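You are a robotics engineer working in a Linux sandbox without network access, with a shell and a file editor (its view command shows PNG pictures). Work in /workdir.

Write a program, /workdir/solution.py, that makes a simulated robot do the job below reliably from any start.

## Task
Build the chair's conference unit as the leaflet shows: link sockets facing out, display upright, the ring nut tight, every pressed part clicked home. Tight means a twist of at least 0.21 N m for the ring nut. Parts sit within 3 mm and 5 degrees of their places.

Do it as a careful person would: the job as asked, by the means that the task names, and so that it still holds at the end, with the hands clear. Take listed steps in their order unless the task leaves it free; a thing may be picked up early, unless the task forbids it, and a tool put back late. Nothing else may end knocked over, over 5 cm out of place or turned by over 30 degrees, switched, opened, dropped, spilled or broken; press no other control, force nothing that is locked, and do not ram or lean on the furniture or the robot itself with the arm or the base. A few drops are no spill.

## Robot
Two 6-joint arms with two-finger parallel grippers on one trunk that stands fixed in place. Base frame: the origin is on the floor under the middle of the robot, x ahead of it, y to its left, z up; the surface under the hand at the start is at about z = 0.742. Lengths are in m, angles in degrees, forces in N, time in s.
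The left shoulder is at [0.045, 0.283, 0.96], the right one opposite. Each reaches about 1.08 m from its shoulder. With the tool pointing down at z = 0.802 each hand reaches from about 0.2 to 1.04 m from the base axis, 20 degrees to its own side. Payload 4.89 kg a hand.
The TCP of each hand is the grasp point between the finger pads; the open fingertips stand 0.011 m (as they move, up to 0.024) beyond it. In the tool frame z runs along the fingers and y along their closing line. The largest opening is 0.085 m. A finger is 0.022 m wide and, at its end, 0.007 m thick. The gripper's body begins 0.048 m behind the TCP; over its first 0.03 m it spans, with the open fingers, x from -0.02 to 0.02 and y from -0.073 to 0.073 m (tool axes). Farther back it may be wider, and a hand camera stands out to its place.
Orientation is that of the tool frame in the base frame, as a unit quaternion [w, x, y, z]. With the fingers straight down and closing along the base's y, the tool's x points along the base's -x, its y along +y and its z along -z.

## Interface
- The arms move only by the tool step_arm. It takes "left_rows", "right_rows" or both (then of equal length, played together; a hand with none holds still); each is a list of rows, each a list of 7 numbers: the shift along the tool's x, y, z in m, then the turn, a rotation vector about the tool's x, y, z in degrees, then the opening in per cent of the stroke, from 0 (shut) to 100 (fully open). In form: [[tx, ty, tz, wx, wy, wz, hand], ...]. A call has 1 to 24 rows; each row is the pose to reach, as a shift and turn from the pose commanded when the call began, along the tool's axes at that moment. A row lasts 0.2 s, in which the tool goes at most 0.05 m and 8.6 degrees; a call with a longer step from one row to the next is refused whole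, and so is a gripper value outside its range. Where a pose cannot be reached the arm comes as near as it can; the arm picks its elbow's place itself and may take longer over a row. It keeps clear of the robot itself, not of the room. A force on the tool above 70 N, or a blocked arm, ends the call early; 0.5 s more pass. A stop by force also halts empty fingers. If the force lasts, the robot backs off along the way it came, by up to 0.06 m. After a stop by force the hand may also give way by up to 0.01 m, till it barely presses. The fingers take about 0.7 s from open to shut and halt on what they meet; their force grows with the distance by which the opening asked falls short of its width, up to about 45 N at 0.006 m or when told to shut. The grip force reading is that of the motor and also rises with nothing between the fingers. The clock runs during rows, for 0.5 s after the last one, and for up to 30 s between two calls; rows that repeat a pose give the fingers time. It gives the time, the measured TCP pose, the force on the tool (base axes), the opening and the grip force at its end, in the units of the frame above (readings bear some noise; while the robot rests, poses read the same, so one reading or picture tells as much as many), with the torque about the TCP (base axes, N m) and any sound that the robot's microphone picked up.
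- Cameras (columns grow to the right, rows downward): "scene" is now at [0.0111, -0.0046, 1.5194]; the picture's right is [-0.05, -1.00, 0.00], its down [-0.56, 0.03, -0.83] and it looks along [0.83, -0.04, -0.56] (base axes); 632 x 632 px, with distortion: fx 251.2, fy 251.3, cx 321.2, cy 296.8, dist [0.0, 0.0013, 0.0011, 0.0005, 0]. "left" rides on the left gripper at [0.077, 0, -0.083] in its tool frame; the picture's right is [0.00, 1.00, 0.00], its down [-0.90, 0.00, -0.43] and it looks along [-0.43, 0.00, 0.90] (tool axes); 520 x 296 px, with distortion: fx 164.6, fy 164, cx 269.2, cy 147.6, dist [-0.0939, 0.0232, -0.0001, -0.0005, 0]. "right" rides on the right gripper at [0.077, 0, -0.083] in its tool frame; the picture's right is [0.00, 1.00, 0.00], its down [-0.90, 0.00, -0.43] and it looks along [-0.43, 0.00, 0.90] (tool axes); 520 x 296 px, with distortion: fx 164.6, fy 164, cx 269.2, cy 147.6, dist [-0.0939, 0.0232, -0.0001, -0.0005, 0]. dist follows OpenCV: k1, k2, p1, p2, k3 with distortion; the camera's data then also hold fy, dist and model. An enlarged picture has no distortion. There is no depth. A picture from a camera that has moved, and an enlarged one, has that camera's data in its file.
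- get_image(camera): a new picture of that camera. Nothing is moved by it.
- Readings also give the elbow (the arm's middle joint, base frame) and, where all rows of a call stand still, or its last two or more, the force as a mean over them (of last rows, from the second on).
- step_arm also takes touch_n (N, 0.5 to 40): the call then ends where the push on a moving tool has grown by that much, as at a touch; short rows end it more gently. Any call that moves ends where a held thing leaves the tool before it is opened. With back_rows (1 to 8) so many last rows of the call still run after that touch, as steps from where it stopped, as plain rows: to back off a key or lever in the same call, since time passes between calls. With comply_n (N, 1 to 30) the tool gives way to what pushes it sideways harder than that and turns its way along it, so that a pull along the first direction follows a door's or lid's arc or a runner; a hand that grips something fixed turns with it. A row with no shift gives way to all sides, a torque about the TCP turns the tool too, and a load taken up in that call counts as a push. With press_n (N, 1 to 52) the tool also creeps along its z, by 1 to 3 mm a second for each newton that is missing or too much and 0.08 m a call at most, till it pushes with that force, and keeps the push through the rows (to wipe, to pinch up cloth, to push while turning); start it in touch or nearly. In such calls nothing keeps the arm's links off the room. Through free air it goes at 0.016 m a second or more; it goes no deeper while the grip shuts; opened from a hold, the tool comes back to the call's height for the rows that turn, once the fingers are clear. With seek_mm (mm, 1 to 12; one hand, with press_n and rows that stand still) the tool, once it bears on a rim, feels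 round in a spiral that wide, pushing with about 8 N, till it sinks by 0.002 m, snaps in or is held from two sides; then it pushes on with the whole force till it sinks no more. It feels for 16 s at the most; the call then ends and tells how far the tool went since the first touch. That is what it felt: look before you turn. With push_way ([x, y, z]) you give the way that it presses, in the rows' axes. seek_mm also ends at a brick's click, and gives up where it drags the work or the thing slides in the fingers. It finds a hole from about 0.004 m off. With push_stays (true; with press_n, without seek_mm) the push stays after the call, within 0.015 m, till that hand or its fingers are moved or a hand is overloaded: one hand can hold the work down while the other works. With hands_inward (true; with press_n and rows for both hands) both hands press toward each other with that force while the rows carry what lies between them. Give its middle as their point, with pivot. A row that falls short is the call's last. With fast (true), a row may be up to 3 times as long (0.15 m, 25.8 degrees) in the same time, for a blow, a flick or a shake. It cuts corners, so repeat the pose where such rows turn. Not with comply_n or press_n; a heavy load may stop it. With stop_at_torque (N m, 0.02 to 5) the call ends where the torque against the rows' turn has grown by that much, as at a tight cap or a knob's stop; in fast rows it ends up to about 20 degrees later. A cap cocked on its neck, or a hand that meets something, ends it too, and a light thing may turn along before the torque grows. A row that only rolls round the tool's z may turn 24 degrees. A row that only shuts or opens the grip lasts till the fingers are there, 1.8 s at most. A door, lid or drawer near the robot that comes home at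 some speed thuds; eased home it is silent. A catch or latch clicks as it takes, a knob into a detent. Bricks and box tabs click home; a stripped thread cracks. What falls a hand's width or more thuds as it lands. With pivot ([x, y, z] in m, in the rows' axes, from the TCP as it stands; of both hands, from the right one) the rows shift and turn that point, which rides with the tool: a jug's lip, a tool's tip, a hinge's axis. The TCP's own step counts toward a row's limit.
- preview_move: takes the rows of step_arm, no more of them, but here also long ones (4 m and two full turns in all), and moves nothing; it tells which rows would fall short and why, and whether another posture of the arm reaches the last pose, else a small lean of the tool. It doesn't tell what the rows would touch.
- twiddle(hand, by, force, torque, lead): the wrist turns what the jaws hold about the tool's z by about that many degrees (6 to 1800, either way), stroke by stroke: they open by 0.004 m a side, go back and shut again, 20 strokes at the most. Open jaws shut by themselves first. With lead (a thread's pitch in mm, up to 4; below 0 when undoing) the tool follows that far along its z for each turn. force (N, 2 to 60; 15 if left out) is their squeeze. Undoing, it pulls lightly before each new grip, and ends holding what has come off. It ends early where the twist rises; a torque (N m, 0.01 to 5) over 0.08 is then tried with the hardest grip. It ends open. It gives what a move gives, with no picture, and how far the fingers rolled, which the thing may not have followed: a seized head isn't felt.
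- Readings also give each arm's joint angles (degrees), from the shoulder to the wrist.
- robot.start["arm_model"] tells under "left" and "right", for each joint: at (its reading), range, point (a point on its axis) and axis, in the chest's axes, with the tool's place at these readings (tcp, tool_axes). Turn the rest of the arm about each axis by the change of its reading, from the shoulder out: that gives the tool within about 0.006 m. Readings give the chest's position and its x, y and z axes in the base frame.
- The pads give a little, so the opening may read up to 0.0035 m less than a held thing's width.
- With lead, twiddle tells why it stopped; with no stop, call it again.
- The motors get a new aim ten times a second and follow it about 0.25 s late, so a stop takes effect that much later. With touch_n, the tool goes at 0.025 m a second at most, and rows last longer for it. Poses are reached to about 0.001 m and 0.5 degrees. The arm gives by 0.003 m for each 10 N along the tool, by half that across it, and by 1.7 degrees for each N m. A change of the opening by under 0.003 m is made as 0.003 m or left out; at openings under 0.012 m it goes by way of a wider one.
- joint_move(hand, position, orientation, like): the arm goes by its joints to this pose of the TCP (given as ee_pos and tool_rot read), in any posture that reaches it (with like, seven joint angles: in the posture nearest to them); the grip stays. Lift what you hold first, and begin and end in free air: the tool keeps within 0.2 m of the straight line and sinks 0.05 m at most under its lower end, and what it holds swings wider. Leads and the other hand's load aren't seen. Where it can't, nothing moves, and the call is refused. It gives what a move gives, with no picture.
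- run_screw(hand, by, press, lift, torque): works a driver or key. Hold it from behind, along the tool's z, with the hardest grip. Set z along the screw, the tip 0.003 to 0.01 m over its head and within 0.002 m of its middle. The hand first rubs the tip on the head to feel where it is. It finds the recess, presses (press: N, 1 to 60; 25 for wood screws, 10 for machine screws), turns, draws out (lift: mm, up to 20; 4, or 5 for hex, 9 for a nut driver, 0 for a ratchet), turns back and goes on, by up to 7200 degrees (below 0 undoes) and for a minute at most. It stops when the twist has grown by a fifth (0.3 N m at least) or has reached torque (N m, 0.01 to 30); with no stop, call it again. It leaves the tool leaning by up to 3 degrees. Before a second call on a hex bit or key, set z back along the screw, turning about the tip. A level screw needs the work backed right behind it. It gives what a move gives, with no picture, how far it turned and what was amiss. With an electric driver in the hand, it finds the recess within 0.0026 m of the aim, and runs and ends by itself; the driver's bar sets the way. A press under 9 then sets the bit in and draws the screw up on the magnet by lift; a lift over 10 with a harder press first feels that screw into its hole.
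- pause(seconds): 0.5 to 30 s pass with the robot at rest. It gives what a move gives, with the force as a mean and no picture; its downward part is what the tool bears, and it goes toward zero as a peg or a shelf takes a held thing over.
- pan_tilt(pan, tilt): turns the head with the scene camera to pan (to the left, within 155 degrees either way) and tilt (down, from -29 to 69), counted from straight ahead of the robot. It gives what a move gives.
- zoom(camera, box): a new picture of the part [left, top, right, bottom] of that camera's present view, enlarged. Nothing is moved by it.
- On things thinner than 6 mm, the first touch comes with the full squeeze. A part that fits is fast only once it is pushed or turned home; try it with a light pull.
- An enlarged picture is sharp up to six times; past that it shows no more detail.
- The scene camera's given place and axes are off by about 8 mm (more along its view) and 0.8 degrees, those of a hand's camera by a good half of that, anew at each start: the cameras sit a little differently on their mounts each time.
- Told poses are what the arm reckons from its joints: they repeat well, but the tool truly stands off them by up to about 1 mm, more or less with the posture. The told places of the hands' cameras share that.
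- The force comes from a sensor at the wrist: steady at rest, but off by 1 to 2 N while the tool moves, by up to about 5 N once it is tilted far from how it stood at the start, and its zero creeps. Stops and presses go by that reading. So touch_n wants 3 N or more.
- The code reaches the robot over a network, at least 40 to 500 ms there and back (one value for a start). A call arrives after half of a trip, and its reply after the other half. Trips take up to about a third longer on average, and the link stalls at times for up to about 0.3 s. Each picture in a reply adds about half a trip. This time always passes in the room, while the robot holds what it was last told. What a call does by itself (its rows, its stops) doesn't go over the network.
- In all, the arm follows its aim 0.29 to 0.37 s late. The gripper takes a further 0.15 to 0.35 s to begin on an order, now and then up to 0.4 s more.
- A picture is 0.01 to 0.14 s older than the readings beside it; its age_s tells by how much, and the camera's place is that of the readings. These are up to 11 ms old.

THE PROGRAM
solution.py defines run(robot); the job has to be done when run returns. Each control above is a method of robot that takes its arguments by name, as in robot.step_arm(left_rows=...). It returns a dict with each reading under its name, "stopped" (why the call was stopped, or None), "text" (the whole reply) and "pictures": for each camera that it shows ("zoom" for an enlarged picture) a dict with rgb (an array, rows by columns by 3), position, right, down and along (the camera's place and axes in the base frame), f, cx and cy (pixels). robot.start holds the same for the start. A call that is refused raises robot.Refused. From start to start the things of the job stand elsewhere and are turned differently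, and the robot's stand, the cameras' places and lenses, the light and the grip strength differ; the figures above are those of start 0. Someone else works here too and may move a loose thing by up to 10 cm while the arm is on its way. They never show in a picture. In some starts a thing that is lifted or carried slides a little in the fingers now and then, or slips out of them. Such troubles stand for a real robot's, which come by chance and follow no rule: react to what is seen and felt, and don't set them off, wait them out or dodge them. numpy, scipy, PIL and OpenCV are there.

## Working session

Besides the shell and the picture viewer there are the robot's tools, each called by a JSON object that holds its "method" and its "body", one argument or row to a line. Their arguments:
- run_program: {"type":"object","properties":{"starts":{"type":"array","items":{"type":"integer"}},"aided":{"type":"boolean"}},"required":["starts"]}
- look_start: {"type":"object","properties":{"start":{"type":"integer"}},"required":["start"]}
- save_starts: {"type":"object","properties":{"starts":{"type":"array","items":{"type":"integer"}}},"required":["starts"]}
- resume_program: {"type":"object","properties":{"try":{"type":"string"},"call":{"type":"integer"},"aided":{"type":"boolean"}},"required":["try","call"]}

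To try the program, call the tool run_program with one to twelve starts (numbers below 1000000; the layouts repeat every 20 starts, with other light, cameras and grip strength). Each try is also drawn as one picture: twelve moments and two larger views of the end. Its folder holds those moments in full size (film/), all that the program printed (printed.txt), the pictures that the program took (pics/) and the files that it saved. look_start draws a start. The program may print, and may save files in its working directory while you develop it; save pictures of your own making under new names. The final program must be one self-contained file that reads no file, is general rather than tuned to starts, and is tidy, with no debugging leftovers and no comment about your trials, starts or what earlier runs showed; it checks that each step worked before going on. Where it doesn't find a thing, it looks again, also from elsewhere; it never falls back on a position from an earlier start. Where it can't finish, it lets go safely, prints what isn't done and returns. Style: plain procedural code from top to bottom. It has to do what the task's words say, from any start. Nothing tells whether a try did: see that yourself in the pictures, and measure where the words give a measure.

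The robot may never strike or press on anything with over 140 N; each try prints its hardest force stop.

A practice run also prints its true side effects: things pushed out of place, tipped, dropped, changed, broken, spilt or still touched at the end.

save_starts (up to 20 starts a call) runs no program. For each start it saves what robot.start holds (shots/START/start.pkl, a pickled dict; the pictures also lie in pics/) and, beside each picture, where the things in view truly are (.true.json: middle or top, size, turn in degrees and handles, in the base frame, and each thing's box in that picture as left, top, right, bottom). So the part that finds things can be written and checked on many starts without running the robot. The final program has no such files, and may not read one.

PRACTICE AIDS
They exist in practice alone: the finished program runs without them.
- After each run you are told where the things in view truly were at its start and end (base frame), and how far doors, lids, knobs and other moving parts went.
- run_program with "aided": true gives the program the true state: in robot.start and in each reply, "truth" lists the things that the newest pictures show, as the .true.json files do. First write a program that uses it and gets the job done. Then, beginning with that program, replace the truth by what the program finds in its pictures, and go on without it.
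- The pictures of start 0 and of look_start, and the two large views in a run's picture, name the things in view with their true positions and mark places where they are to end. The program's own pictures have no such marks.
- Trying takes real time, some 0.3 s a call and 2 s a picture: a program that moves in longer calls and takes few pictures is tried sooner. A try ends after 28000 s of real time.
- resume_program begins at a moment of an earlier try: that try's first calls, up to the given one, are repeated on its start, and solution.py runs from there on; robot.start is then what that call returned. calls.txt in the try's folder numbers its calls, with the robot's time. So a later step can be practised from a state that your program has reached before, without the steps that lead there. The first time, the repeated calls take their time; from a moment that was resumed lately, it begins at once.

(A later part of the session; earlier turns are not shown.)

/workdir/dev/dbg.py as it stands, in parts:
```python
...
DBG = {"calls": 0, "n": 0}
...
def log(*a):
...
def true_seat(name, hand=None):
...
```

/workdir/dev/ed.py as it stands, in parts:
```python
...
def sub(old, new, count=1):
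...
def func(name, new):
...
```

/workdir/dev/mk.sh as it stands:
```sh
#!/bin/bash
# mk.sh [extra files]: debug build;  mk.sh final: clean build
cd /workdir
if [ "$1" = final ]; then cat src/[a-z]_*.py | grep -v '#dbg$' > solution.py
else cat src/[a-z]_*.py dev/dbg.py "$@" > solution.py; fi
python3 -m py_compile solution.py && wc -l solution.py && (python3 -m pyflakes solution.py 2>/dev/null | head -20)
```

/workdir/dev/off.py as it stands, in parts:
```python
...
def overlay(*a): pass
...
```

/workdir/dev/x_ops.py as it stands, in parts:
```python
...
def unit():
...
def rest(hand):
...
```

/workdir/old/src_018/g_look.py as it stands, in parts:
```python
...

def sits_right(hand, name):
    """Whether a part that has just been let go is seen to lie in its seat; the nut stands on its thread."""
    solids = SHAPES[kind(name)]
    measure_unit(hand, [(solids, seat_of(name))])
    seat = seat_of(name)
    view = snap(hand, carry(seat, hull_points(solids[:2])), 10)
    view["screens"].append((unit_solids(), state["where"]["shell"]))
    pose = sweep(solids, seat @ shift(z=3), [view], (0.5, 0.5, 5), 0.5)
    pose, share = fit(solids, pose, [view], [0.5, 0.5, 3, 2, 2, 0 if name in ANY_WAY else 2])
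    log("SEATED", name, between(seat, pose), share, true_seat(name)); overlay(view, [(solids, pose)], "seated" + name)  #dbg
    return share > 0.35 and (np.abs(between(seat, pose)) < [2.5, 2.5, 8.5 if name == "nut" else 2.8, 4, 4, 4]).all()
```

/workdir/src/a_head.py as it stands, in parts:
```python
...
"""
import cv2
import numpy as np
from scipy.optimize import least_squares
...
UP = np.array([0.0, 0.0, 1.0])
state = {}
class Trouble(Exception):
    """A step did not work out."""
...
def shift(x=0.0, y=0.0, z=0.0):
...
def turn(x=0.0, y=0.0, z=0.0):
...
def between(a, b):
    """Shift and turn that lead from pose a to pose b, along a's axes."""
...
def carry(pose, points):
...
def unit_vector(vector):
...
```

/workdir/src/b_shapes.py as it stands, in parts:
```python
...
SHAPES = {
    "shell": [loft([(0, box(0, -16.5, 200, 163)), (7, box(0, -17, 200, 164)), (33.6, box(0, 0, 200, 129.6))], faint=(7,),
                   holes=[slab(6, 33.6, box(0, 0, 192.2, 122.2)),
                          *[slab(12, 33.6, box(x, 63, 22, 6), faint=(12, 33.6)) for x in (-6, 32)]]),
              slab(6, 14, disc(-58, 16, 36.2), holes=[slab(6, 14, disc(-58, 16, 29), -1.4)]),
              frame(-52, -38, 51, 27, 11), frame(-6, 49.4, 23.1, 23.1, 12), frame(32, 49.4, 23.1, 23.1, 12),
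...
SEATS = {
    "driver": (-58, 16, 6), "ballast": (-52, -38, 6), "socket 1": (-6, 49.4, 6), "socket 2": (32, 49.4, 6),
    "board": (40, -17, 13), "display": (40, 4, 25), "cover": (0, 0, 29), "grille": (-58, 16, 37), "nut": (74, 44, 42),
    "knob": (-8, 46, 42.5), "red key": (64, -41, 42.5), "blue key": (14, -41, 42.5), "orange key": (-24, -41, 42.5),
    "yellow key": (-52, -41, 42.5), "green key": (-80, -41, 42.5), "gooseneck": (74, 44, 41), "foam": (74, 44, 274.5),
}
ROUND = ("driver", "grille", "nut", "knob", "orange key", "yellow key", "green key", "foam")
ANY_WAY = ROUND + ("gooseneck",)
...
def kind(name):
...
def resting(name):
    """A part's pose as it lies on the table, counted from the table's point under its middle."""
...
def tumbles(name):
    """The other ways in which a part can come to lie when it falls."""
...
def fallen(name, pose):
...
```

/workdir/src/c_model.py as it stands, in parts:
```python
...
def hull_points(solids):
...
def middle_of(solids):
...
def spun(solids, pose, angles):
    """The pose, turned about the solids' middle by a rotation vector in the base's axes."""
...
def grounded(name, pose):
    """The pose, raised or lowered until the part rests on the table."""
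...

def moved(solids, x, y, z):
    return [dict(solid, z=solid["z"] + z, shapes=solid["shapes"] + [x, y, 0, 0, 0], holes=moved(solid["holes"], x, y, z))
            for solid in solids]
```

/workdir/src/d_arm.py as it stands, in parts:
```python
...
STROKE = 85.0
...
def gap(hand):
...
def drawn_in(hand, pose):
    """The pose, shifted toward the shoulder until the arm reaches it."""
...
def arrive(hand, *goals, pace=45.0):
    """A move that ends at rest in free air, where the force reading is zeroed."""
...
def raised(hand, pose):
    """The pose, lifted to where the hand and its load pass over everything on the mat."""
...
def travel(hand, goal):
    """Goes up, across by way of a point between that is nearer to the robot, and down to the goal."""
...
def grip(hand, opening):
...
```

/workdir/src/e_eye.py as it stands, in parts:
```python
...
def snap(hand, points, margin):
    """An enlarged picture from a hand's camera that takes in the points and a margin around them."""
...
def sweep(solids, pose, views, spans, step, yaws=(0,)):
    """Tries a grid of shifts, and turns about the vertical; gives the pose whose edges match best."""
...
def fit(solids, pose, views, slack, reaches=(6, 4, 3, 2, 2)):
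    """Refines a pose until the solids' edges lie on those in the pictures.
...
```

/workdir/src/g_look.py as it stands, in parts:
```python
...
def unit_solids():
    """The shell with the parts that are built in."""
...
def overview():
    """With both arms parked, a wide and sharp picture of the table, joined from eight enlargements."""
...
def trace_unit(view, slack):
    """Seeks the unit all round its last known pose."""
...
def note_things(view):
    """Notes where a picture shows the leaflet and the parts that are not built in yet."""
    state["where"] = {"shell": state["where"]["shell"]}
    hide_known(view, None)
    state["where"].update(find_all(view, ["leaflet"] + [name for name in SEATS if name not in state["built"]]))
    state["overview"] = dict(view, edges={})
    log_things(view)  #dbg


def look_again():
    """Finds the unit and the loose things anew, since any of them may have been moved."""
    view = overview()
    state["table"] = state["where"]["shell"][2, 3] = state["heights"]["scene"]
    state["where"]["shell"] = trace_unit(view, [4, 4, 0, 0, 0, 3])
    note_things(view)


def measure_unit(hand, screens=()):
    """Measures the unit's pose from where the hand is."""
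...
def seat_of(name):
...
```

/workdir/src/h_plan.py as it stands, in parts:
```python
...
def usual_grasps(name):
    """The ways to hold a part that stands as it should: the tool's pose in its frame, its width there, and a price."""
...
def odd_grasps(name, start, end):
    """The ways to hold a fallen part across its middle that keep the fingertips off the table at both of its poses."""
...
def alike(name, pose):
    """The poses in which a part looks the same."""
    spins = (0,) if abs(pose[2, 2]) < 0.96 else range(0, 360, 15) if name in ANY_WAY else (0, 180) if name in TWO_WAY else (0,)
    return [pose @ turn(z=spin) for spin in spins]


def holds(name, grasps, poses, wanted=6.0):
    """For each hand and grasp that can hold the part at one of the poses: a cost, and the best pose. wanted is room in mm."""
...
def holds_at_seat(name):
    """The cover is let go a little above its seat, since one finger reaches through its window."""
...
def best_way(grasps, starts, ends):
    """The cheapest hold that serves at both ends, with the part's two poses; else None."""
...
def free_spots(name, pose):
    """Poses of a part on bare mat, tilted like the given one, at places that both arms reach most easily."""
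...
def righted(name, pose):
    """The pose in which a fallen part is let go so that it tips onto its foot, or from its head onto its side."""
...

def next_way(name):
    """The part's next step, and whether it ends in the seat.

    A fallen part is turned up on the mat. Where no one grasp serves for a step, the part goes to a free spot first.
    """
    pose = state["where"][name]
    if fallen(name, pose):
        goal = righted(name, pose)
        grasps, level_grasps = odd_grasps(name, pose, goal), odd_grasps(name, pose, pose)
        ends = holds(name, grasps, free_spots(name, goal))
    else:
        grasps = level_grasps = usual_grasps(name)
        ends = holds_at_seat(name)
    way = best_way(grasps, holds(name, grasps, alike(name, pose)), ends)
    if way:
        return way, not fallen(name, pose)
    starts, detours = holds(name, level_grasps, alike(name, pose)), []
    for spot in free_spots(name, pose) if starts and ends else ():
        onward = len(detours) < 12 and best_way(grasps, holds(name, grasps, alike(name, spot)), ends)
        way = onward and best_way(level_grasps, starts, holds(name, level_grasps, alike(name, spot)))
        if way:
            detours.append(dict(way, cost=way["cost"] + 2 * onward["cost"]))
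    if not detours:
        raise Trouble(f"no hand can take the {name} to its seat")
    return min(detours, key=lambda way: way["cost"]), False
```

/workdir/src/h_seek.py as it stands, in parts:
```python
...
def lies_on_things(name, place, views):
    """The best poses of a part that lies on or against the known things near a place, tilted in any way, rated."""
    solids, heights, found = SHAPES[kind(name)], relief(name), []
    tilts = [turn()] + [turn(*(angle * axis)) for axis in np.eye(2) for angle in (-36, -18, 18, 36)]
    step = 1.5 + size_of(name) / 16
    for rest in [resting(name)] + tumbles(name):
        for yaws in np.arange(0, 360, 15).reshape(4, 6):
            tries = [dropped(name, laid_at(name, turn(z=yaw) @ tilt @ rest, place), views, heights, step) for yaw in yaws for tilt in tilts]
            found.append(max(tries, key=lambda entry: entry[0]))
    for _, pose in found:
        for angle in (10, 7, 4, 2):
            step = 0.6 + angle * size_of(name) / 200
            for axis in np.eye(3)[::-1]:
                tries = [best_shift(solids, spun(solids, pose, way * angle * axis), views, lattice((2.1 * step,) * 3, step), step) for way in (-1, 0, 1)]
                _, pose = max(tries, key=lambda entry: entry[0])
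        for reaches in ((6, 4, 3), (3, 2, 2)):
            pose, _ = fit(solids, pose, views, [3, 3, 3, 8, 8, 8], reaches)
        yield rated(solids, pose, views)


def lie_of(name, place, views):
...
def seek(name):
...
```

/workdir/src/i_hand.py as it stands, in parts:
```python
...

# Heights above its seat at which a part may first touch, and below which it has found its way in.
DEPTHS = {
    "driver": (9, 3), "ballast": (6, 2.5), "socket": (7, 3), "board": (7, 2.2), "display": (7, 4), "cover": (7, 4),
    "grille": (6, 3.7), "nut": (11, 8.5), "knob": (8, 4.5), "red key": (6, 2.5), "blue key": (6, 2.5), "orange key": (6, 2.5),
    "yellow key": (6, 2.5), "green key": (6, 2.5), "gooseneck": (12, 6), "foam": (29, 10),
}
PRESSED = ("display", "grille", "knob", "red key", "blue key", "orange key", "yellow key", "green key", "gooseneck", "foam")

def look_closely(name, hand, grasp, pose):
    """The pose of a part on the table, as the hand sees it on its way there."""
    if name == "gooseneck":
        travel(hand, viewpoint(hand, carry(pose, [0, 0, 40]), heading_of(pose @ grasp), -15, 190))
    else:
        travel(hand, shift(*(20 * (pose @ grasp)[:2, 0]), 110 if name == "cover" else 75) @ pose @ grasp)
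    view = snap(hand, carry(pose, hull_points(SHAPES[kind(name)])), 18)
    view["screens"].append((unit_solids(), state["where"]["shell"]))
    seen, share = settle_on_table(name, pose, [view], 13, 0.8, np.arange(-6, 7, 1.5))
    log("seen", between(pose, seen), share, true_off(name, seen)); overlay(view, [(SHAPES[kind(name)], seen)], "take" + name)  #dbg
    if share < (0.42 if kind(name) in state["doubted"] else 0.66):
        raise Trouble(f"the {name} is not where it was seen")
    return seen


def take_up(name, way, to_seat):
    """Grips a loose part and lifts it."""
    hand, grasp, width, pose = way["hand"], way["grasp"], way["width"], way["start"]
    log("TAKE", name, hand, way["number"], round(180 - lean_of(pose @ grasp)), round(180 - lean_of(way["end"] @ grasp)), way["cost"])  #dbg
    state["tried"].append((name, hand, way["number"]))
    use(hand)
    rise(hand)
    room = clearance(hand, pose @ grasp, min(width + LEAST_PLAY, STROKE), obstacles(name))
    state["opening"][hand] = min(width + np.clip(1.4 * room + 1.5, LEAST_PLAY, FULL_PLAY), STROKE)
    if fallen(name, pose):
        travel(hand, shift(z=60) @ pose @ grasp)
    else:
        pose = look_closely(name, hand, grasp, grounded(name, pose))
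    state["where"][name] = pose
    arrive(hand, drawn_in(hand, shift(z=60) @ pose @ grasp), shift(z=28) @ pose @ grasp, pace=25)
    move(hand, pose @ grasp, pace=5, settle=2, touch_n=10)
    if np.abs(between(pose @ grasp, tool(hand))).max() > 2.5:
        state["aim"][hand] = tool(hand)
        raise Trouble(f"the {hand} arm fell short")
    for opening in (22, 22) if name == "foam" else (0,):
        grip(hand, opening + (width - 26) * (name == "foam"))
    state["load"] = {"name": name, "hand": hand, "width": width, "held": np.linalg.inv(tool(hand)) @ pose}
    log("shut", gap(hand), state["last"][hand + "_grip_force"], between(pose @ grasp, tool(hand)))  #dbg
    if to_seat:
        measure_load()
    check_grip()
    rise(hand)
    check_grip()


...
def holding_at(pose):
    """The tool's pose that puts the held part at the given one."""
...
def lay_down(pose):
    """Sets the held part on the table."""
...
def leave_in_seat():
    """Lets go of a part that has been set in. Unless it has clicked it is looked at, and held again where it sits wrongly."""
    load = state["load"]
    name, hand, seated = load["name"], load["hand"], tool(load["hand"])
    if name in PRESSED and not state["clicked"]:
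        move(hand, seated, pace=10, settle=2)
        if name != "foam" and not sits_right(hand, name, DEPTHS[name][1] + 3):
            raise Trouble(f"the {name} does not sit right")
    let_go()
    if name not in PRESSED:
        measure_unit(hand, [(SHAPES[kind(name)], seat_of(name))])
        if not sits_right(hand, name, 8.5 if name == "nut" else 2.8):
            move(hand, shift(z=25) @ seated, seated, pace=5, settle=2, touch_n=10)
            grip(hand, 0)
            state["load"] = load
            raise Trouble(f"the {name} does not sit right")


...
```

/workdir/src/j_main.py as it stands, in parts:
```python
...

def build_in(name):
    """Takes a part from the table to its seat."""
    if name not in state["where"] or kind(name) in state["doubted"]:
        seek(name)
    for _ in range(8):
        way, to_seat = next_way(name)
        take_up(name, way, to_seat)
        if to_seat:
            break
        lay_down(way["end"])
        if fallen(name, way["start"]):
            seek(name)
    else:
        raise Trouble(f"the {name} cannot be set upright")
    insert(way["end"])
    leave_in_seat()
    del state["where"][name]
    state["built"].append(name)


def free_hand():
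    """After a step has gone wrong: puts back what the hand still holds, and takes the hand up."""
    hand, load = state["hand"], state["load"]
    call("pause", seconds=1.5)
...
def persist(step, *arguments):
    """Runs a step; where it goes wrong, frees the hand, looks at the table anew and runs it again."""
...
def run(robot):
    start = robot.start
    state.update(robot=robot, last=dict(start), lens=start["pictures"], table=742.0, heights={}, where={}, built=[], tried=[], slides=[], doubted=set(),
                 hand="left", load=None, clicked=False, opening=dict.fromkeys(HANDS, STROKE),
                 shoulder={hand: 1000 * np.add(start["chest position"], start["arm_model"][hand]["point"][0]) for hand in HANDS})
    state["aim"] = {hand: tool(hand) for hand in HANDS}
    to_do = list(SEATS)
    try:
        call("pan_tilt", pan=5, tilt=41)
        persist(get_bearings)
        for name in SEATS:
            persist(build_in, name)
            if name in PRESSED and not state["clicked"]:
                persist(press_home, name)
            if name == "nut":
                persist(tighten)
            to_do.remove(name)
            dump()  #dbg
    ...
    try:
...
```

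View /workdir/pics/m.png

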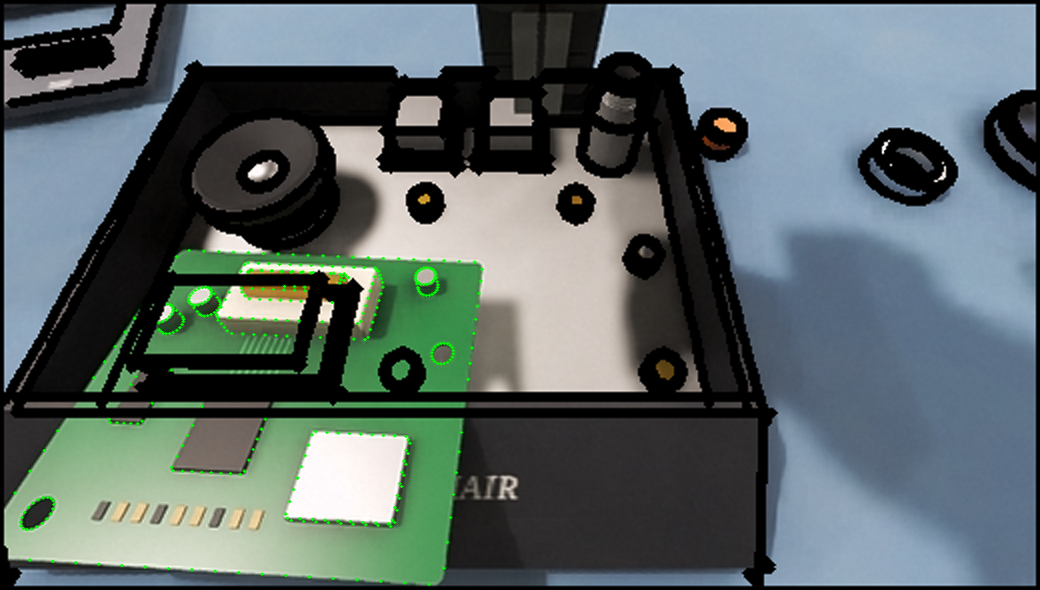

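```bash
cd /workdir && cat > /tmp/e.py <<'EOF'
exec(open('/workdir/dev/ed.py').read())
sub('''def moved(solids, x, y, z):''', '''def levelled(name, pose):
    """The nearest pose in which a part lies still on the table."""
    up = max((pose[:3, :3] @ rest[2, :3] for rest in [resting(name)] + tumbles(name)), key=lambda way: way[2])
    angle = np.arccos(min(up[2], 1))
    return grounded(name, spun(SHAPES[kind(name)], pose, np.degrees(np.cross(up, UP) / np.sinc(angle / np.pi))))


def perched(name, pose):
    """Whether a part lies on, or leans against, another thing."""
    return np.linalg.norm(between(levelled(name, pose), pose)) > 4


def moved(solids, x, y, z):''')
sub('''            pose, _ = fit(solids, pose, views, [3, 3, 3, 8, 8, 8], reaches)
''', '''            pose, _ = fit(solids, pose, views, [3, 3, 3, 8, 8, 8], reaches)
        if name in ANY_WAY:
            pose = pose @ turn(z=np.degrees(np.arctan2(-pose[2, 0], pose[2, 1])) + 180 * (name == "gooseneck"))
''')
sub("abs(pose[2, 2]) < 0.96 else", "abs(pose[2, 2]) < 0.7 else")
func('next_way', '''
def next_way(name):
    """The part's next step, and whether it ends in the seat.

    A fallen part is turned up on the mat. If it lies on another thing, or no one grasp serves for the step, it goes
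    to a free spot first.
    """
    pose = state["where"][name]
    flat = levelled(name, pose)
    if fallen(name, flat):
        goal = righted(name, flat)
        grasps, level_grasps = odd_grasps(name, flat, goal), []
        ends = holds(name, grasps, free_spots(name, goal))
    else:
        grasps, level_grasps = usual_grasps(name), usual_grasps(name)
        ends = holds_at_seat(name)
    way = not perched(name, pose) and best_way(grasps, holds(name, grasps, alike(name, pose)), ends)
    if way:
        return way, not fallen(name, flat)
    level_grasps += odd_grasps(name, pose, flat) if tumbles(name) else []
    starts, detours = holds(name, level_grasps, alike(name, pose)), []
    for spot in free_spots(name, flat) if starts and ends else ():
        onward = len(detours) < 12 and best_way(grasps, holds(name, grasps, alike(name, spot)), ends)
        way = onward and best_way(level_grasps, starts, holds(name, level_grasps, alike(name, spot)))
        if way:
            detours.append(dict(way, cost=way["cost"] + 2 * onward["cost"]))
    if not detours:
        raise Trouble(f"no hand can take the {name} to its seat")
    return min(detours, key=lambda way: way["cost"]), False
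''')
sub('''    if fallen(name, pose):
        travel(hand, shift(z=60) @ pose @ grasp)
    else:
        pose = look_closely(name, hand, grasp, grounded(name, pose))
    state["where"][name] = pose
    arrive(hand, drawn_in(hand, shift(z=60) @ pose @ grasp), shift(z=28) @ pose @ grasp, pace=25)
''', '''    closing = (pose @ grasp)[:3, 1]
    above = unit_vector(UP - closing[2] * closing)
    if fallen(name, pose) or perched(name, pose):
        travel(hand, shift(*(60 * above)) @ pose @ grasp)
    else:
        pose = look_closely(name, hand, grasp, grounded(name, pose))
    state["where"][name] = pose
    arrive(hand, drawn_in(hand, shift(*(60 * above)) @ pose @ grasp), shift(*(28 * above)) @ pose @ grasp, pace=25)
''')
func('build_in', '''
def build_in(name):
    """Takes a part from wherever it lies to its seat."""
    state["clicked"] = False
    if name not in state["where"] or kind(name) in state["doubted"]:
        seek(name)
    for _ in range(8):
        if near_seat(name, state["where"][name]):
            break
        way, to_seat = next_way(name)
        take_up(name, way, to_seat)
        if to_seat:
            insert(way["end"])
            leave_in_seat()
            break
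        lay_down(way["end"])
        if fallen(name, way["start"]) or perched(name, way["start"]):
            seek(name)
    else:
        raise Trouble(f"the {name} cannot be set upright")
    del state["where"][name]
    state["built"].append(name)
''')
func('sits_right', '''
def near_seat(name, pose):
    """Whether a part stands straight in its seat at that pose, but for what pressing or screwing has yet to do."""
    highest = DEPTHS[name][1] + 3 if name in PRESSED else 8.5 if name == "nut" else 2.8
    limits = [2.5, 2.5, highest, 4, 4, 8 if name in ANY_WAY else 4]
    return any((np.abs(between(seat, pose)) < limits).all() for seat in alike(name, seat_of(name)))


def sits_right(hand, name):
    """Whether the hand sees a part in its seat."""
    solids, seat = SHAPES[name][:2] if name == "gooseneck" else SHAPES[kind(name)], seat_of(name)
    view = snap(hand, carry(seat, hull_points(solids)), 10)
    view["screens"].append((unit_solids(), state["where"]["shell"]))
    pose = sweep(solids, seat @ shift(z=3), [view], (0.5, 0.5, 5), 0.5)
    pose, share = fit(solids, pose, [view], [0.5, 0.5, 3, 2, 2, 0 if name in ANY_WAY else 2])
    log("SEATED", name, between(seat, pose), share, true_seat(name)); overlay(view, [(solids, pose)], "seated" + name)  #dbg
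    return share > 0.35 and near_seat(name, pose)
''')
sub('sits_right(hand, name, DEPTHS[name][1] + 3)', 'sits_right(hand, name)')
sub('sits_right(hand, name, 8.5 if name == "nut" else 2.8)', 'sits_right(hand, name)')
sub('[name for name in SEATS if name not in state["built"]]))', '[name for name in reversed(SEATS) if name not in state["built"]]))')
func('look_again', '''
def look_again():
    """Finds the unit and the loose things anew, since any of them may have been moved. A fallen part may hide the unit."""
    view = overview()
    state["table"] = state["where"]["shell"][2, 3] = state["heights"]["scene"]
    with suppress(Trouble):
        state["where"]["shell"] = trace_unit(view, [4, 4, 0, 0, 0, 3])
    note_things(view)
''')
sub('import cv2\n', 'from contextlib import suppress\n\nimport cv2\n')
# move the tables of depths to the parts
s = open('/workdir/src/i_hand.py').read()
a, b = s.index('# Heights above its seat'), s.index('\n\ndef look_closely')
block = s[a:b]
open('/workdir/src/i_hand.py', 'w').write(s[:a] + s[b + 2:])
sub('ROUND = ("driver"', block + 'ROUND = ("driver"')
EOF
python3 /tmp/e.py; cat > dev/x6.py <<'EOF'


# ---------------------------------------------------------------- harness: drops parts over the unit
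_insert = insert
DROPS = [["driver", "board", "nut", "orange key"], ["ballast", "display", "knob", "gooseneck"], ["socket 1", "cover", "red key", "foam"],
         ["socket 2", "grille", "blue key", "green key"]]
def insert(end):
    if "rng" not in DBG:
        DBG["rng"] = np.random.default_rng()
        k = 0
        while True:
            try:
                os.mkdir("/tmp/drop_%d" % k); break
            except FileExistsError:
                k += 1
        DBG["drops"] = list(DROPS[k % len(DROPS)]); print("drops", DBG["drops"])
    name, hand = state["load"]["name"], state["load"]["hand"]
    if name not in DBG["drops"]:
        return _insert(end)
    DBG["drops"].remove(name)
    rng = DBG["rng"]
    target = carry(state["where"]["shell"], [rng.uniform(-85, 85), rng.uniform(-50, 50), 0] if name != "cover" else [rng.uniform(-70, 70), rng.uniform(-40, 40), 0])
    if name == "foam": target = carry(state["where"]["shell"], [rng.uniform(-70, 0), rng.uniform(-40, 10), 0])
    goal = raised(hand, state["aim"][hand] if name == "gooseneck" else holding_at(end))
    mid = carry(goal @ state["load"]["held"], middle_of(SHAPES[kind(name)]))
    goal = drawn_in(hand, shift(*(target - mid)[:2]) @ goal)
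    travel(hand, goal)
    grip(hand, min(gap(hand) + 14, STROKE))
    raise Trouble("dropped %s on purpose" % name)
EOF
rm -rf /tmp/drop_*; bash dev/mk.sh dev/x6.py; df -h /workdir | tail -1; du -sh runs
```

```text
1863 solution.py
/dev/vda        252G  4.8G   77G   6% /
3.2G	runs
```

```bash
cd /workdir && cat > /tmp/e.py <<'EOF'
exec(open('/workdir/dev/ed.py').read())
sub('''to its seat."""
    state["clicked"] = False
''', '''to its seat."""
''')
sub('''        for name in SEATS:
            persist(build_in, name)''', '''        for name in SEATS:
            state["clicked"] = False
            persist(build_in, name)''')
EOF
python3 /tmp/e.py; rm -rf /tmp/drop_*; bash dev/mk.sh dev/x6.py
```

```text
1863 solution.py
```

{"method": "run_program", "body": {
  "starts": [20,21,22,24,25,26,27,29],
  "aided": true
}}

```text
start 20: the program ran to its end; ended at 1642 s after 573 calls; force stops 0; side effects: none; picture: runs/021_start20/film.png
truly, at the start (base frame, m): unit shell middle [0.84, 0.028, 0.768], turned -115.0 degrees; steel ballast middle [0.975, -0.168, 0.753], turned -73.0 degrees; main board middle [0.691, 0.267, 0.751], turned -108.0 degrees; link socket block middle [0.887, -0.222, 0.752], turned -95.0 degrees; link socket block middle [0.85, -0.329, 0.752], turned -107.0 degrees; loudspeaker driver middle [1.014, -0.321, 0.757], turned -77.0 degrees; top cover middle [0.93, 0.293, 0.753], turned -97.0 degrees; display module middle [0.807, 0.339, 0.749], turned -60.0 degrees; ring nut middle [0.908, -0.165, 0.747], turned -98.0 degrees; speaker grille middle [0.812, -0.223, 0.749], turned -92.0 degrees; green vote key middle [0.666, -0.139, 0.748], turned -123.0 degrees; yellow vote key middle [0.707, -0.211, 0.748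], turned -105.0 degrees; orange vote key middle [0.853, -0.159, 0.748], turned -126.0 degrees; blue priority key middle [0.759, -0.286, 0.748], turned -59.0 degrees; red talk key middle [0.677, -0.347, 0.748], turned -142.0 degrees; volume knob middle [0.81, -0.16, 0.75], turned -130.0 degrees
truly, at the end (base frame, m): unit shell middle [0.84, 0.028, 0.768], turned -115.0 degrees; steel ballast middle [0.842, 0.083, 0.759], turned -115.0 degrees; main board middle [0.822, -0.008, 0.764], turned -115.0 degrees; link socket block middle [0.903, 0.004, 0.758], turned -115.0 degrees; link socket block middle [0.887, -0.03, 0.758], turned -116.0 degrees; loudspeaker driver middle [0.895, 0.066, 0.763], turned -42.0 degrees; top cover middle [0.866, 0.092, 0.786], turned -118.0 degrees; display module middle [0.841, -0.017, 0.774], turned -115.0 degrees; ring nut middle [0.908, -0.165, 0.747], turned -98.0 degrees; speaker grille middle [0.812, -0.223, 0.749], turned -92.0 degrees; green vote key middle [0.704, -0.181, 0.748], turned -133.0 degrees; yellow vote key middle [0.707, -0.211, 0.748], turned -105.0 degrees; orange vote key middle [0.853, -0.159, 0.748], turned -126.0 degrees; blue priority key middle [0.759, -0.286, 0.748], turned -59.0 degrees; red talk key middle [0.677, -0.347, 0.748], turned -142.0 degrees; volume knob middle [0.81, -0.16, 0.75], turned -130.0 degrees
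drops ['socket 1', 'cover', 'red key', 'foam']
Trouble: dropped socket 1 on purpose
missing ['socket 1']
Trouble: no hand can take the socket 1 to its seat
missing ['socket 1']
Trouble: no hand can take the socket 1 to its seat
missing ['socket 1']
Trouble: no hand can take the socket 1 to its seat
missing ['socket 1']
Trouble: dropped cover on purpose
missing ['cover']
Trouble: no hand can take the cover to its seat
missing ['cover']
Trouble: no hand can take the cover to its seat
missing ['cover']
Trouble: no hand can take the cover to its seat
missing ['cover']
Trouble: no hand can take the cover to its seat
missing ['cover']
Trouble: no hand can take the cover to its seat
Stopped, because no hand can take the cover to its seat. Not done: cover, grille, nut, knob, red key, blue key, orange key, yellow key, green key, gooseneck, foam.
t=1642 calls=573 cpu=1288

start 21: the program ran to its end; ended at 683 s after 303 calls; force stops 0; side effects: none; picture: runs/021_start21/film.png
truly, at the start (base frame, m): unit shell middle [0.866, 0.076, 0.768], turned -102.0 degrees; steel ballast middle [0.983, -0.109, 0.753], turned -74.0 degrees; main board middle [0.819, 0.267, 0.751], turned -105.0 degrees; link socket block middle [0.983, -0.183, 0.752], turned -119.0 degrees; link socket block middle [0.936, -0.251, 0.752], turned -97.0 degrees; loudspeaker driver middle [0.91, -0.353, 0.757], turned -125.0 degrees; top cover middle [1.037, 0.32, 0.753], turned -95.0 degrees; display module middle [0.793, 0.395, 0.749], turned -100.0 degrees; ring nut middle [0.891, -0.082, 0.747], turned -65.0 degrees; speaker grille middle [0.861, -0.152, 0.749], turned -87.0 degrees; green vote key middle [0.793, -0.064, 0.748], turned -114.0 degrees; yellow vote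 key middle [0.876, -0.224, 0.748], turned -99.0 degrees; orange vote key middle [0.804, -0.141, 0.748], turned -72.0 degrees; blue priority key middle [0.736, -0.201, 0.748], turned -64.0 degrees; red talk key middle [0.651, -0.217, 0.748], turned -99.0 degrees; volume knob middle [0.881, -0.279, 0.75], turned -61.0 degrees
truly, at the end (base frame, m): unit shell middle [0.918, 0.054, 0.768], turned -103.0 degrees; steel ballast middle [0.908, 0.108, 0.759], turned -103.0 degrees; main board middle [0.819, 0.267, 0.751], turned -105.0 degrees; link socket block middle [0.983, -0.183, 0.752], turned -119.0 degrees; link socket block middle [0.929, 0.073, 0.759], turned -97.0 degrees; loudspeaker driver middle [0.963, 0.103, 0.763], turned -79.0 degrees; top cover middle [1.037, 0.32, 0.753], turned -95.0 degrees; display module middle [0.793, 0.395, 0.749], turned -100.0 degrees; ring nut middle [0.891, -0.082, 0.747], turned -65.0 degrees; speaker grille middle [0.861, -0.152, 0.749], turned -87.0 degrees; green vote key middle [0.793, -0.064, 0.748], turned -114.0 degrees; yellow vote key middle [0.876, -0.224, 0.748], turned -99.0 degrees; orange vote key middle [0.804, -0.141, 0.748], turned -72.0 degrees; blue priority key middle [0.736, -0.201, 0.748], turned -64.0 degrees; red talk key middle [0.651, -0.217, 0.748], turned -99.0 degrees; volume knob middle [0.881, -0.279, 0.75], turned -61.0 degrees
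Trouble: the views of the shell do not agree
drops ['socket 1', 'cover', 'red key', 'foam']
Trouble: dropped socket 1 on purpose
missing ['socket 1']
Trouble: no hand can take the socket 1 to its seat
missing ['socket 1']
Trouble: no hand can take the socket 1 to its seat
missing ['socket 1']
Trouble: no hand can take the socket 1 to its seat
missing ['socket 1']
Trouble: no hand can take the socket 1 to its seat
missing ['socket 1']
Trouble: no hand can take the socket 1 to its seat
Stopped, because no hand can take the socket 1 to its seat. Not done: socket 1, socket 2, board, display, cover, grille, nut, knob, red key, blue key, orange key, yellow key, green key, gooseneck, foam.
t=683 calls=303 cpu=804

start 22: the program ran to its end; ended at 2926 s after 675 calls; force stops 0; side effects: none; picture: runs/021_start22/film.png
truly, at the start (base frame, m): unit shell middle [0.833, 0.138, 0.768], turned -101.0 degrees; steel ballast middle [0.925, -0.029, 0.753], turned -57.0 degrees; main board middle [0.698, 0.334, 0.751], turned -91.0 degrees; link socket block middle [0.828, -0.107, 0.752], turned -109.0 degrees; link socket block middle [0.9, -0.2, 0.752], turned -98.0 degrees; loudspeaker driver middle [1.01, -0.265, 0.757], turned -128.0 degrees; top cover middle [0.883, 0.419, 0.753], turned -85.0 degrees; display module middle [0.693, 0.472, 0.749], turned -115.0 degrees; ring nut middle [0.831, -0.01, 0.747], turned -86.0 degrees; speaker grille middle [0.714, -0.104, 0.749], turned -108.0 degrees; green vote key middle [0.724, -0.019, 0.748], turned -125.0 degrees; yellow vote key middle [0.648, -0.125, 0.748], turned -93.0 degrees; orange vote key middle [0.789, -0.039, 0.748], turned -111.0 degrees; blue priority key middle [0.798,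 -0.223, 0.748], turned -99.0 degrees; red talk key middle [0.696, -0.179, 0.748], turned -78.0 degrees; volume knob middle [0.887, -0.095, 0.75], turned -86.0 degrees
truly, at the end (base frame, m): unit shell middle [0.833, 0.138, 0.768], turned -101.0 degrees; steel ballast middle [0.838, 0.067, 0.761], turned 127.0 degrees; main board middle [0.698, 0.334, 0.751], turned -91.0 degrees; link socket block middle [0.828, -0.107, 0.752], turned -109.0 degrees; link socket block middle [0.9, -0.2, 0.752], turned -98.0 degrees; loudspeaker driver middle [0.876, 0.189, 0.763], turned -94.0 degrees; top cover middle [0.883, 0.419, 0.753], turned -85.0 degrees; display module middle [0.693, 0.472, 0.749], turned -115.0 degrees; ring nut middle [0.831, -0.01, 0.747], turned -86.0 degrees; speaker grille middle [0.714, -0.104, 0.749], turned -108.0 degrees; green vote key middle [0.724, -0.019, 0.748], turned -125.0 degrees; yellow vote key middle [0.648, -0.125, 0.748], turned -93.0 degrees; orange vote key middle [0.789, -0.039, 0.748], turned -111.0 degrees; blue priority key middle [0.798, -0.223, 0.748], turned -99.0 degrees; red talk key middle [0.696, -0.179, 0.748], turned -78.0 degrees; volume knob middle [0.887, -0.095, 0.75], turned -86.0 degrees
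drops ['ballast', 'display', 'knob', 'gooseneck']
Trouble: dropped ballast on purpose
missing ['ballast']
Trouble: the ballast was not found
missing ['ballast']
Trouble: the ballast was not found
missing ['ballast']
Trouble: the ballast was not found
missing ['ballast']
Trouble: the ballast was not found
missing ['ballast']
Trouble: the ballast was not found
Stopped, because the ballast was not found. Not done: ballast, socket 1, socket 2, board, display, cover, grille, nut, knob, red key, blue key, orange key, yellow key, green key, gooseneck, foam.
t=2926 calls=675 cpu=3601

start 24: the program ran to its end; ended at 695 s after 276 calls; force stops 0; side effects: none; picture: runs/021_start24/film.png
truly, at the start (base frame, m): unit shell middle [0.856, 0.142, 0.768], turned -83.0 degrees; steel ballast middle [0.907, -0.055, 0.753], turned -91.0 degrees; main board middle [0.751, 0.338, 0.751], turned -109.0 degrees; link socket block middle [0.922, -0.113, 0.752], turned -82.0 degrees; link socket block middle [0.928, -0.171, 0.752], turned -116.0 degrees; loudspeaker driver middle [0.959, -0.25, 0.757], turned -106.0 degrees; top cover middle [0.964, 0.407, 0.753], turned -90.0 degrees; display module middle [0.842, 0.501, 0.749], turned -113.0 degrees; ring nut middle [0.816, -0.023, 0.747], turned -83.0 degrees; speaker grille middle [0.84, -0.111, 0.749], turned -93.0 degrees; green vote key middle [0.701, -0.093, 0.748], turned -115.0 degrees; yellow vote key middle [0.771, -0.138, 0.748], turned -115.0 degrees; orange vote key middle [0.753, 0.006, 0.748], turned -99.0 degrees; blue priority key middle [0.819, -0.171, 0.748], turned -66.0 degrees; red talk key middle [0.702, -0.147, 0.748], turned -74.0 degrees; volume knob middle [0.903, -0.246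, 0.75], turned -69.0 degrees
truly, at the end (base frame, m): unit shell middle [0.856, 0.142, 0.768], turned -83.0 degrees; steel ballast middle [0.827, 0.19, 0.759], turned -83.0 degrees; main board middle [0.751, 0.338, 0.751], turned -109.0 degrees; link socket block middle [0.925, 0.073, 0.806], turned -82.0 degrees; link socket block middle [0.922, 0.157, 0.758], turned -83.0 degrees; loudspeaker driver middle [0.88, 0.204, 0.763], turned -69.0 degrees; top cover middle [0.964, 0.407, 0.753], turned -90.0 degrees; display module middle [0.842, 0.501, 0.749], turned -113.0 degrees; ring nut middle [0.816, -0.023, 0.747], turned -83.0 degrees; speaker grille middle [0.84, -0.111, 0.749], turned -93.0 degrees; green vote key middle [0.701, -0.093, 0.748], turned -115.0 degrees; yellow vote key middle [0.771, -0.138, 0.748], turned -115.0 degrees; orange vote key middle [0.753, 0.006, 0.748], turned -99.0 degrees; blue priority key middle [0.819, -0.171, 0.748], turned -66.0 degrees; red talk key middle [0.702, -0.147, 0.748], turned -74.0 degrees; volume knob middle [0.903, -0.246, 0.75], turned -69.0 degrees
drops ['socket 2', 'grille', 'blue key', 'green key']
Trouble: dropped socket 2 on purpose
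missing ['socket 2']
Trouble: no hand can take the socket 2 to its seat
missing ['socket 2']
Trouble: no hand can take the socket 2 to its seat
missing ['socket 2']
Trouble: no hand can take the socket 2 to its seat
missing ['socket 2']
Trouble: no hand can take the socket 2 to its seat
missing ['socket 2']
Trouble: no hand can take the socket 2 to its seat
Stopped, because no hand can take the socket 2 to its seat. Not done: socket 2, board, display, cover, grille, nut, knob, red key, blue key, orange key, yellow key, green key, gooseneck, foam.
t=694 calls=276 cpu=751

start 25: the program ran to its end; ended at 2579 s after 884 calls; force stops 0; side effects: none; picture: runs/021_start25/film.png
truly, at the start (base frame, m): unit shell middle [0.806, 0.095, 0.768], turned -92.0 degrees; steel ballast middle [0.922, -0.006, 0.753], turned -77.0 degrees; main board middle [0.736, 0.32, 0.751], turned -89.0 degrees; link socket block middle [0.992, -0.024, 0.752], turned -41.0 degrees; link socket block middle [0.899, -0.075, 0.752], turned -124.0 degrees; loudspeaker driver middle [0.923, -0.272, 0.757], turned -93.0 degrees; top cover middle [0.905, 0.348, 0.753], turned -99.0 degrees; display module middle [0.669, 0.468, 0.749], turned -115.0 degrees; ring nut middle [0.814, -0.057, 0.747], turned -79.0 degrees; speaker grille middle [0.844, -0.152, 0.749], turned -94.0 degrees; green vote key middle [0.688, -0.055, 0.748], turned -72.0 degrees; yellow vote key middle [0.695, -0.1, 0.748], turned -82.0 degrees; orange vote key middle [0.767, -0.066, 0.748], turned -71.0 degrees; blue priority key middle [0.713, -0.194, 0.748], turned -121.0 degrees; red talk key middle [0.702, -0.25, 0.748], turned -101.0 degrees; volume knob middle [0.911, -0.147, 0.75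], turned -81.0 degrees
truly, at the end (base frame, m): unit shell middle [0.806, 0.095, 0.768], turned -92.0 degrees; steel ballast middle [0.786, 0.146, 0.759], turned -92.0 degrees; main board middle [0.805, 0.054, 0.764], turned -92.0 degrees; link socket block middle [0.873, 0.06, 0.758], turned -91.0 degrees; link socket block middle [0.874, 0.098, 0.758], turned -93.0 degrees; loudspeaker driver middle [0.841, 0.151, 0.763], turned -108.0 degrees; top cover middle [0.824, 0.094, 0.782], turned -92.0 degrees; display module middle [0.826, 0.053, 0.774], turned -92.0 degrees; ring nut middle [0.864, 0.018, 0.789], turned -43.0 degrees; speaker grille middle [0.842, 0.151, 0.787], turned -85.0 degrees; green vote key middle [0.688, -0.055, 0.748], turned -72.0 degrees; yellow vote key middle [0.695, -0.1, 0.748], turned -82.0 degrees; orange vote key middle [0.767, -0.066, 0.748], turned -71.0 degrees; blue priority key middle [0.838, 0.036, 0.787], turned -92.0 degrees; red talk key middle [0.78, 0.031, 0.79], turned -92.0 degrees; volume knob middle [0.87, 0.1, 0.792], turned -67.0 degrees
Trouble: the driver is not rightly in the fingers
drops ['socket 2', 'grille', 'blue key', 'green key']
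Trouble: dropped socket 2 on purpose
missing ['socket 2']
Trouble: dropped grille on purpose
missing ['grille']
Trouble: dropped blue key on purpose
missing ['blue key']
Trouble: the blue key was not found
missing ['blue key']
Trouble: the blue key was not found
missing ['blue key']
Trouble: the blue key was not found
missing ['blue key']
Trouble: the blue key was not found
missing ['blue key']
Trouble: the blue key was not found
Stopped, because the blue key was not found. Not done: blue key, orange key, yellow key, green key, gooseneck, foam.
t=2579 calls=884 cpu=2032

start 26: the program ran to its end; ended at 878 s after 327 calls; force stops 0; side effects: none; picture: runs/021_start26/film.png
truly, at the start (base frame, m): unit shell middle [0.846, 0.057, 0.768], turned -111.0 degrees; steel ballast middle [0.953, -0.137, 0.753], turned -118.0 degrees; main board middle [0.77, 0.275, 0.751], turned -88.0 degrees; link socket block middle [1.0, -0.227, 0.752], turned -93.0 degrees; link socket block middle [0.934, -0.204, 0.752], turned -95.0 degrees; loudspeaker driver middle [0.967, -0.331, 0.757], turned -75.0 degrees; top cover middle [0.942, 0.317, 0.753], turned -91.0 degrees; display module middle [0.734, 0.403, 0.749], turned -72.0 degrees; ring nut middle [0.866, -0.128, 0.747], turned -75.0 degrees; speaker grille middle [0.843, -0.19, 0.749], turned -93.0 degrees; green vote key middle [0.706, -0.154, 0.748], turned -68.0 degrees; yellow vote key middle [0.778, -0.252, 0.748], turned -92.0 degrees; orange vote key middle [0.798, -0.106, 0.748], turned -94.0 degrees; blue priority key middle [0.723, -0.207, 0.748], turned -59.0 degrees; red talk key middle [0.882, -0.265, 0.748], turned -80.0 degrees; volume knob middle [0.81, -0.292, 0.75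], turned -90.0 degrees
truly, at the end (base frame, m): unit shell middle [0.846, 0.057, 0.768], turned -111.0 degrees; steel ballast middle [0.844, 0.112, 0.759], turned -111.0 degrees; main board middle [0.903, 0.067, 0.787], turned -112.0 degrees; link socket block middle [0.898, 0.004, 0.758], turned -111.0 degrees; link socket block middle [0.912, 0.039, 0.758], turned -113.0 degrees; loudspeaker driver middle [0.897, 0.101, 0.763], turned -111.0 degrees; top cover middle [0.942, 0.317, 0.753], turned -91.0 degrees; display module middle [0.734, 0.403, 0.749], turned -72.0 degrees; ring nut middle [0.866, -0.128, 0.747], turned -75.0 degrees; speaker grille middle [0.843, -0.19, 0.749], turned -93.0 degrees; green vote key middle [0.706, -0.154, 0.748], turned -68.0 degrees; yellow vote key middle [0.778, -0.252, 0.748], turned -92.0 degrees; orange vote key middle [0.798, -0.106, 0.748], turned -94.0 degrees; blue priority key middle [0.723, -0.207, 0.748], turned -59.0 degrees; red talk key middle [0.882, -0.265, 0.748], turned -80.0 degrees; volume knob middle [0.81, -0.292, 0.75], turned -90.0 degrees
drops ['driver', 'board', 'nut', 'orange key']
Trouble: dropped driver on purpose
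missing ['driver']
Trouble: dropped board on purpose
missing ['board']
Trouble: no hand can take the board to its seat
missing ['board']
Trouble: no hand can take the board to its seat
missing ['board']
Trouble: no hand can take the board to its seat
missing ['board']
Trouble: no hand can take the board to its seat
missing ['board']
Trouble: no hand can take the board to its seat
Stopped, because no hand can take the board to its seat. Not done: board, display, cover, grille, nut, knob, red key, blue key, orange key, yellow key, green key, gooseneck, foam.
t=878 calls=327 cpu=535

start 27: the program ran to its end; ended at 2262 s after 580 calls; force stops 0; side effects: none; picture: runs/021_start27/film.png
truly, at the start (base frame, m): unit shell middle [0.825, 0.383, 0.768], turned -82.0 degrees; steel ballast middle [0.931, 0.219, 0.753], turned -44.0 degrees; main board middle [0.627, 0.536, 0.751], turned -49.0 degrees; link socket block middle [0.988, 0.168, 0.752], turned -68.0 degrees; link socket block middle [0.897, 0.112, 0.752], turned -110.0 degrees; loudspeaker driver middle [0.957, -0.007, 0.757], turned -78.0 degrees; top cover middle [0.777, 0.629, 0.753], turned -73.0 degrees; display module middle [0.529, 0.654, 0.749], turned -99.0 degrees; ring nut middle [0.858, 0.205, 0.747], turned -63.0 degrees; speaker grille middle [0.827, 0.131, 0.749], turned -74.0 degrees; green vote key middle [0.8, 0.197, 0.748], turned -46.0 degrees; yellow vote key middle [0.739, 0.099, 0.748], turned -65.0 degrees; orange vote key middle [0.727, 0.18, 0.748], turned -88.0 degrees; blue priority key middle [0.803, -0.007, 0.748], turned -79.0 degrees; red talk key middle [0.763, -0.016, 0.748], turned -74.0 degrees; volume knob middle [0.833, 0.038, 0.75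], turned -54.0 degrees
truly, at the end (base frame, m): unit shell middle [0.825, 0.383, 0.768], turned -82.0 degrees; steel ballast middle [0.829, 0.365, 0.759], turned -88.0 degrees; main board middle [0.627, 0.536, 0.751], turned -49.0 degrees; link socket block middle [0.988, 0.168, 0.752], turned -68.0 degrees; link socket block middle [0.897, 0.112, 0.752], turned -110.0 degrees; loudspeaker driver middle [0.85, 0.444, 0.763], turned -25.0 degrees; top cover middle [0.777, 0.629, 0.753], turned -73.0 degrees; display module middle [0.529, 0.654, 0.749], turned -99.0 degrees; ring nut middle [0.858, 0.205, 0.747], turned -63.0 degrees; speaker grille middle [0.827, 0.131, 0.749], turned -74.0 degrees; green vote key middle [0.8, 0.197, 0.748], turned -46.0 degrees; yellow vote key middle [0.739, 0.099, 0.748], turned -65.0 degrees; orange vote key middle [0.727, 0.18, 0.748], turned -88.0 degrees; blue priority key middle [0.803, -0.007, 0.748], turned -79.0 degrees; red talk key middle [0.763, -0.016, 0.748], turned -74.0 degrees; volume knob middle [0.833, 0.038, 0.75], turned -54.0 degrees
drops ['ballast', 'display', 'knob', 'gooseneck']
Trouble: dropped ballast on purpose
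missing ['ballast']
Trouble: the ballast was not found
missing ['ballast']
Trouble: the ballast was not found
missing ['ballast']
Trouble: the ballast was not found
missing ['ballast']
Trouble: no hand can take the ballast to its seat
missing ['ballast']
Trouble: the ballast was not found
Stopped, because the ballast was not found. Not done: ballast, socket 1, socket 2, board, display, cover, grille, nut, knob, red key, blue key, orange key, yellow key, green key, gooseneck, foam.
t=2262 calls=580 cpu=2651

start 29: the program ran to its end; ended at 1578 s after 423 calls; force stops 0; side effects: none; picture: runs/021_start29/film.png
truly, at the start (base frame, m): unit shell middle [0.889, 0.032, 0.768], turned -112.0 degrees; steel ballast middle [0.954, -0.141, 0.753], turned -69.0 degrees; main board middle [0.804, 0.235, 0.751], turned -109.0 degrees; link socket block middle [0.938, -0.244, 0.752], turned -87.0 degrees; link socket block middle [0.947, -0.321, 0.752], turned -88.0 degrees; loudspeaker driver middle [1.005, -0.255, 0.757], turned -122.0 degrees; top cover middle [0.973, 0.324, 0.753], turned -106.0 degrees; display module middle [0.796, 0.391, 0.749], turned -118.0 degrees; ring nut middle [0.825, -0.13, 0.747], turned -76.0 degrees; speaker grille middle [0.822, -0.228, 0.749], turned -92.0 degrees; green vote key middle [0.89, -0.165, 0.748], turned -124.0 degrees; yellow vote key middle [0.658, -0.201, 0.748], turned -90.0 degrees; orange vote key middle [0.77, -0.123, 0.748], turned -127.0 degrees; blue priority key middle [0.627, -0.26, 0.748], turned -88.0 degrees; red talk key middle [0.722, -0.361, 0.748], turned -121.0 degrees; volume knob middle [0.702, -0.219, 0.75], turned -128.0 degrees
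truly, at the end (base frame, m): unit shell middle [0.889, 0.032, 0.768], turned -112.0 degrees; steel ballast middle [0.954, -0.141, 0.753], turned -69.0 degrees; main board middle [0.804, 0.235, 0.751], turned -109.0 degrees; link socket block middle [0.938, -0.244, 0.752], turned -87.0 degrees; link socket block middle [0.947, -0.321, 0.752], turned -88.0 degrees; loudspeaker driver middle [0.92, 0.071, 0.772], turned 38.0 degrees; top cover middle [0.973, 0.324, 0.753], turned -106.0 degrees; display module middle [0.796, 0.391, 0.749], turned -118.0 degrees; ring nut middle [0.825, -0.13, 0.747], turned -76.0 degrees; speaker grille middle [0.822, -0.228, 0.749], turned -92.0 degrees; green vote key middle [0.89, -0.165, 0.748], turned -124.0 degrees; yellow vote key middle [0.658, -0.201, 0.748], turned -90.0 degrees; orange vote key middle [0.77, -0.123, 0.748], turned -127.0 degrees; blue priority key middle [0.627, -0.26, 0.748], turned -88.0 degrees; red talk key middle [0.722, -0.361, 0.748], turned -121.0 degrees; volume knob middle [0.702, -0.219, 0.75], turned -128.0 degrees
drops ['driver', 'board', 'nut', 'orange key']
Trouble: dropped driver on purpose
missing ['driver']
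Trouble: no hand can take the driver to its seat
missing ['driver']
Trouble: no hand can take the driver to its seat
missing ['driver']
Trouble: the driver was not found
missing ['driver']
Trouble: no hand can take the driver to its seat
missing ['driver']
Trouble: no hand can take the driver to its seat
Stopped, because no hand can take the driver to its seat. Not done: driver, ballast, socket 1, socket 2, board, display, cover, grille, nut, knob, red key, blue key, orange key, yellow key, green key, gooseneck, foam.
t=1578 calls=423 cpu=1690
```

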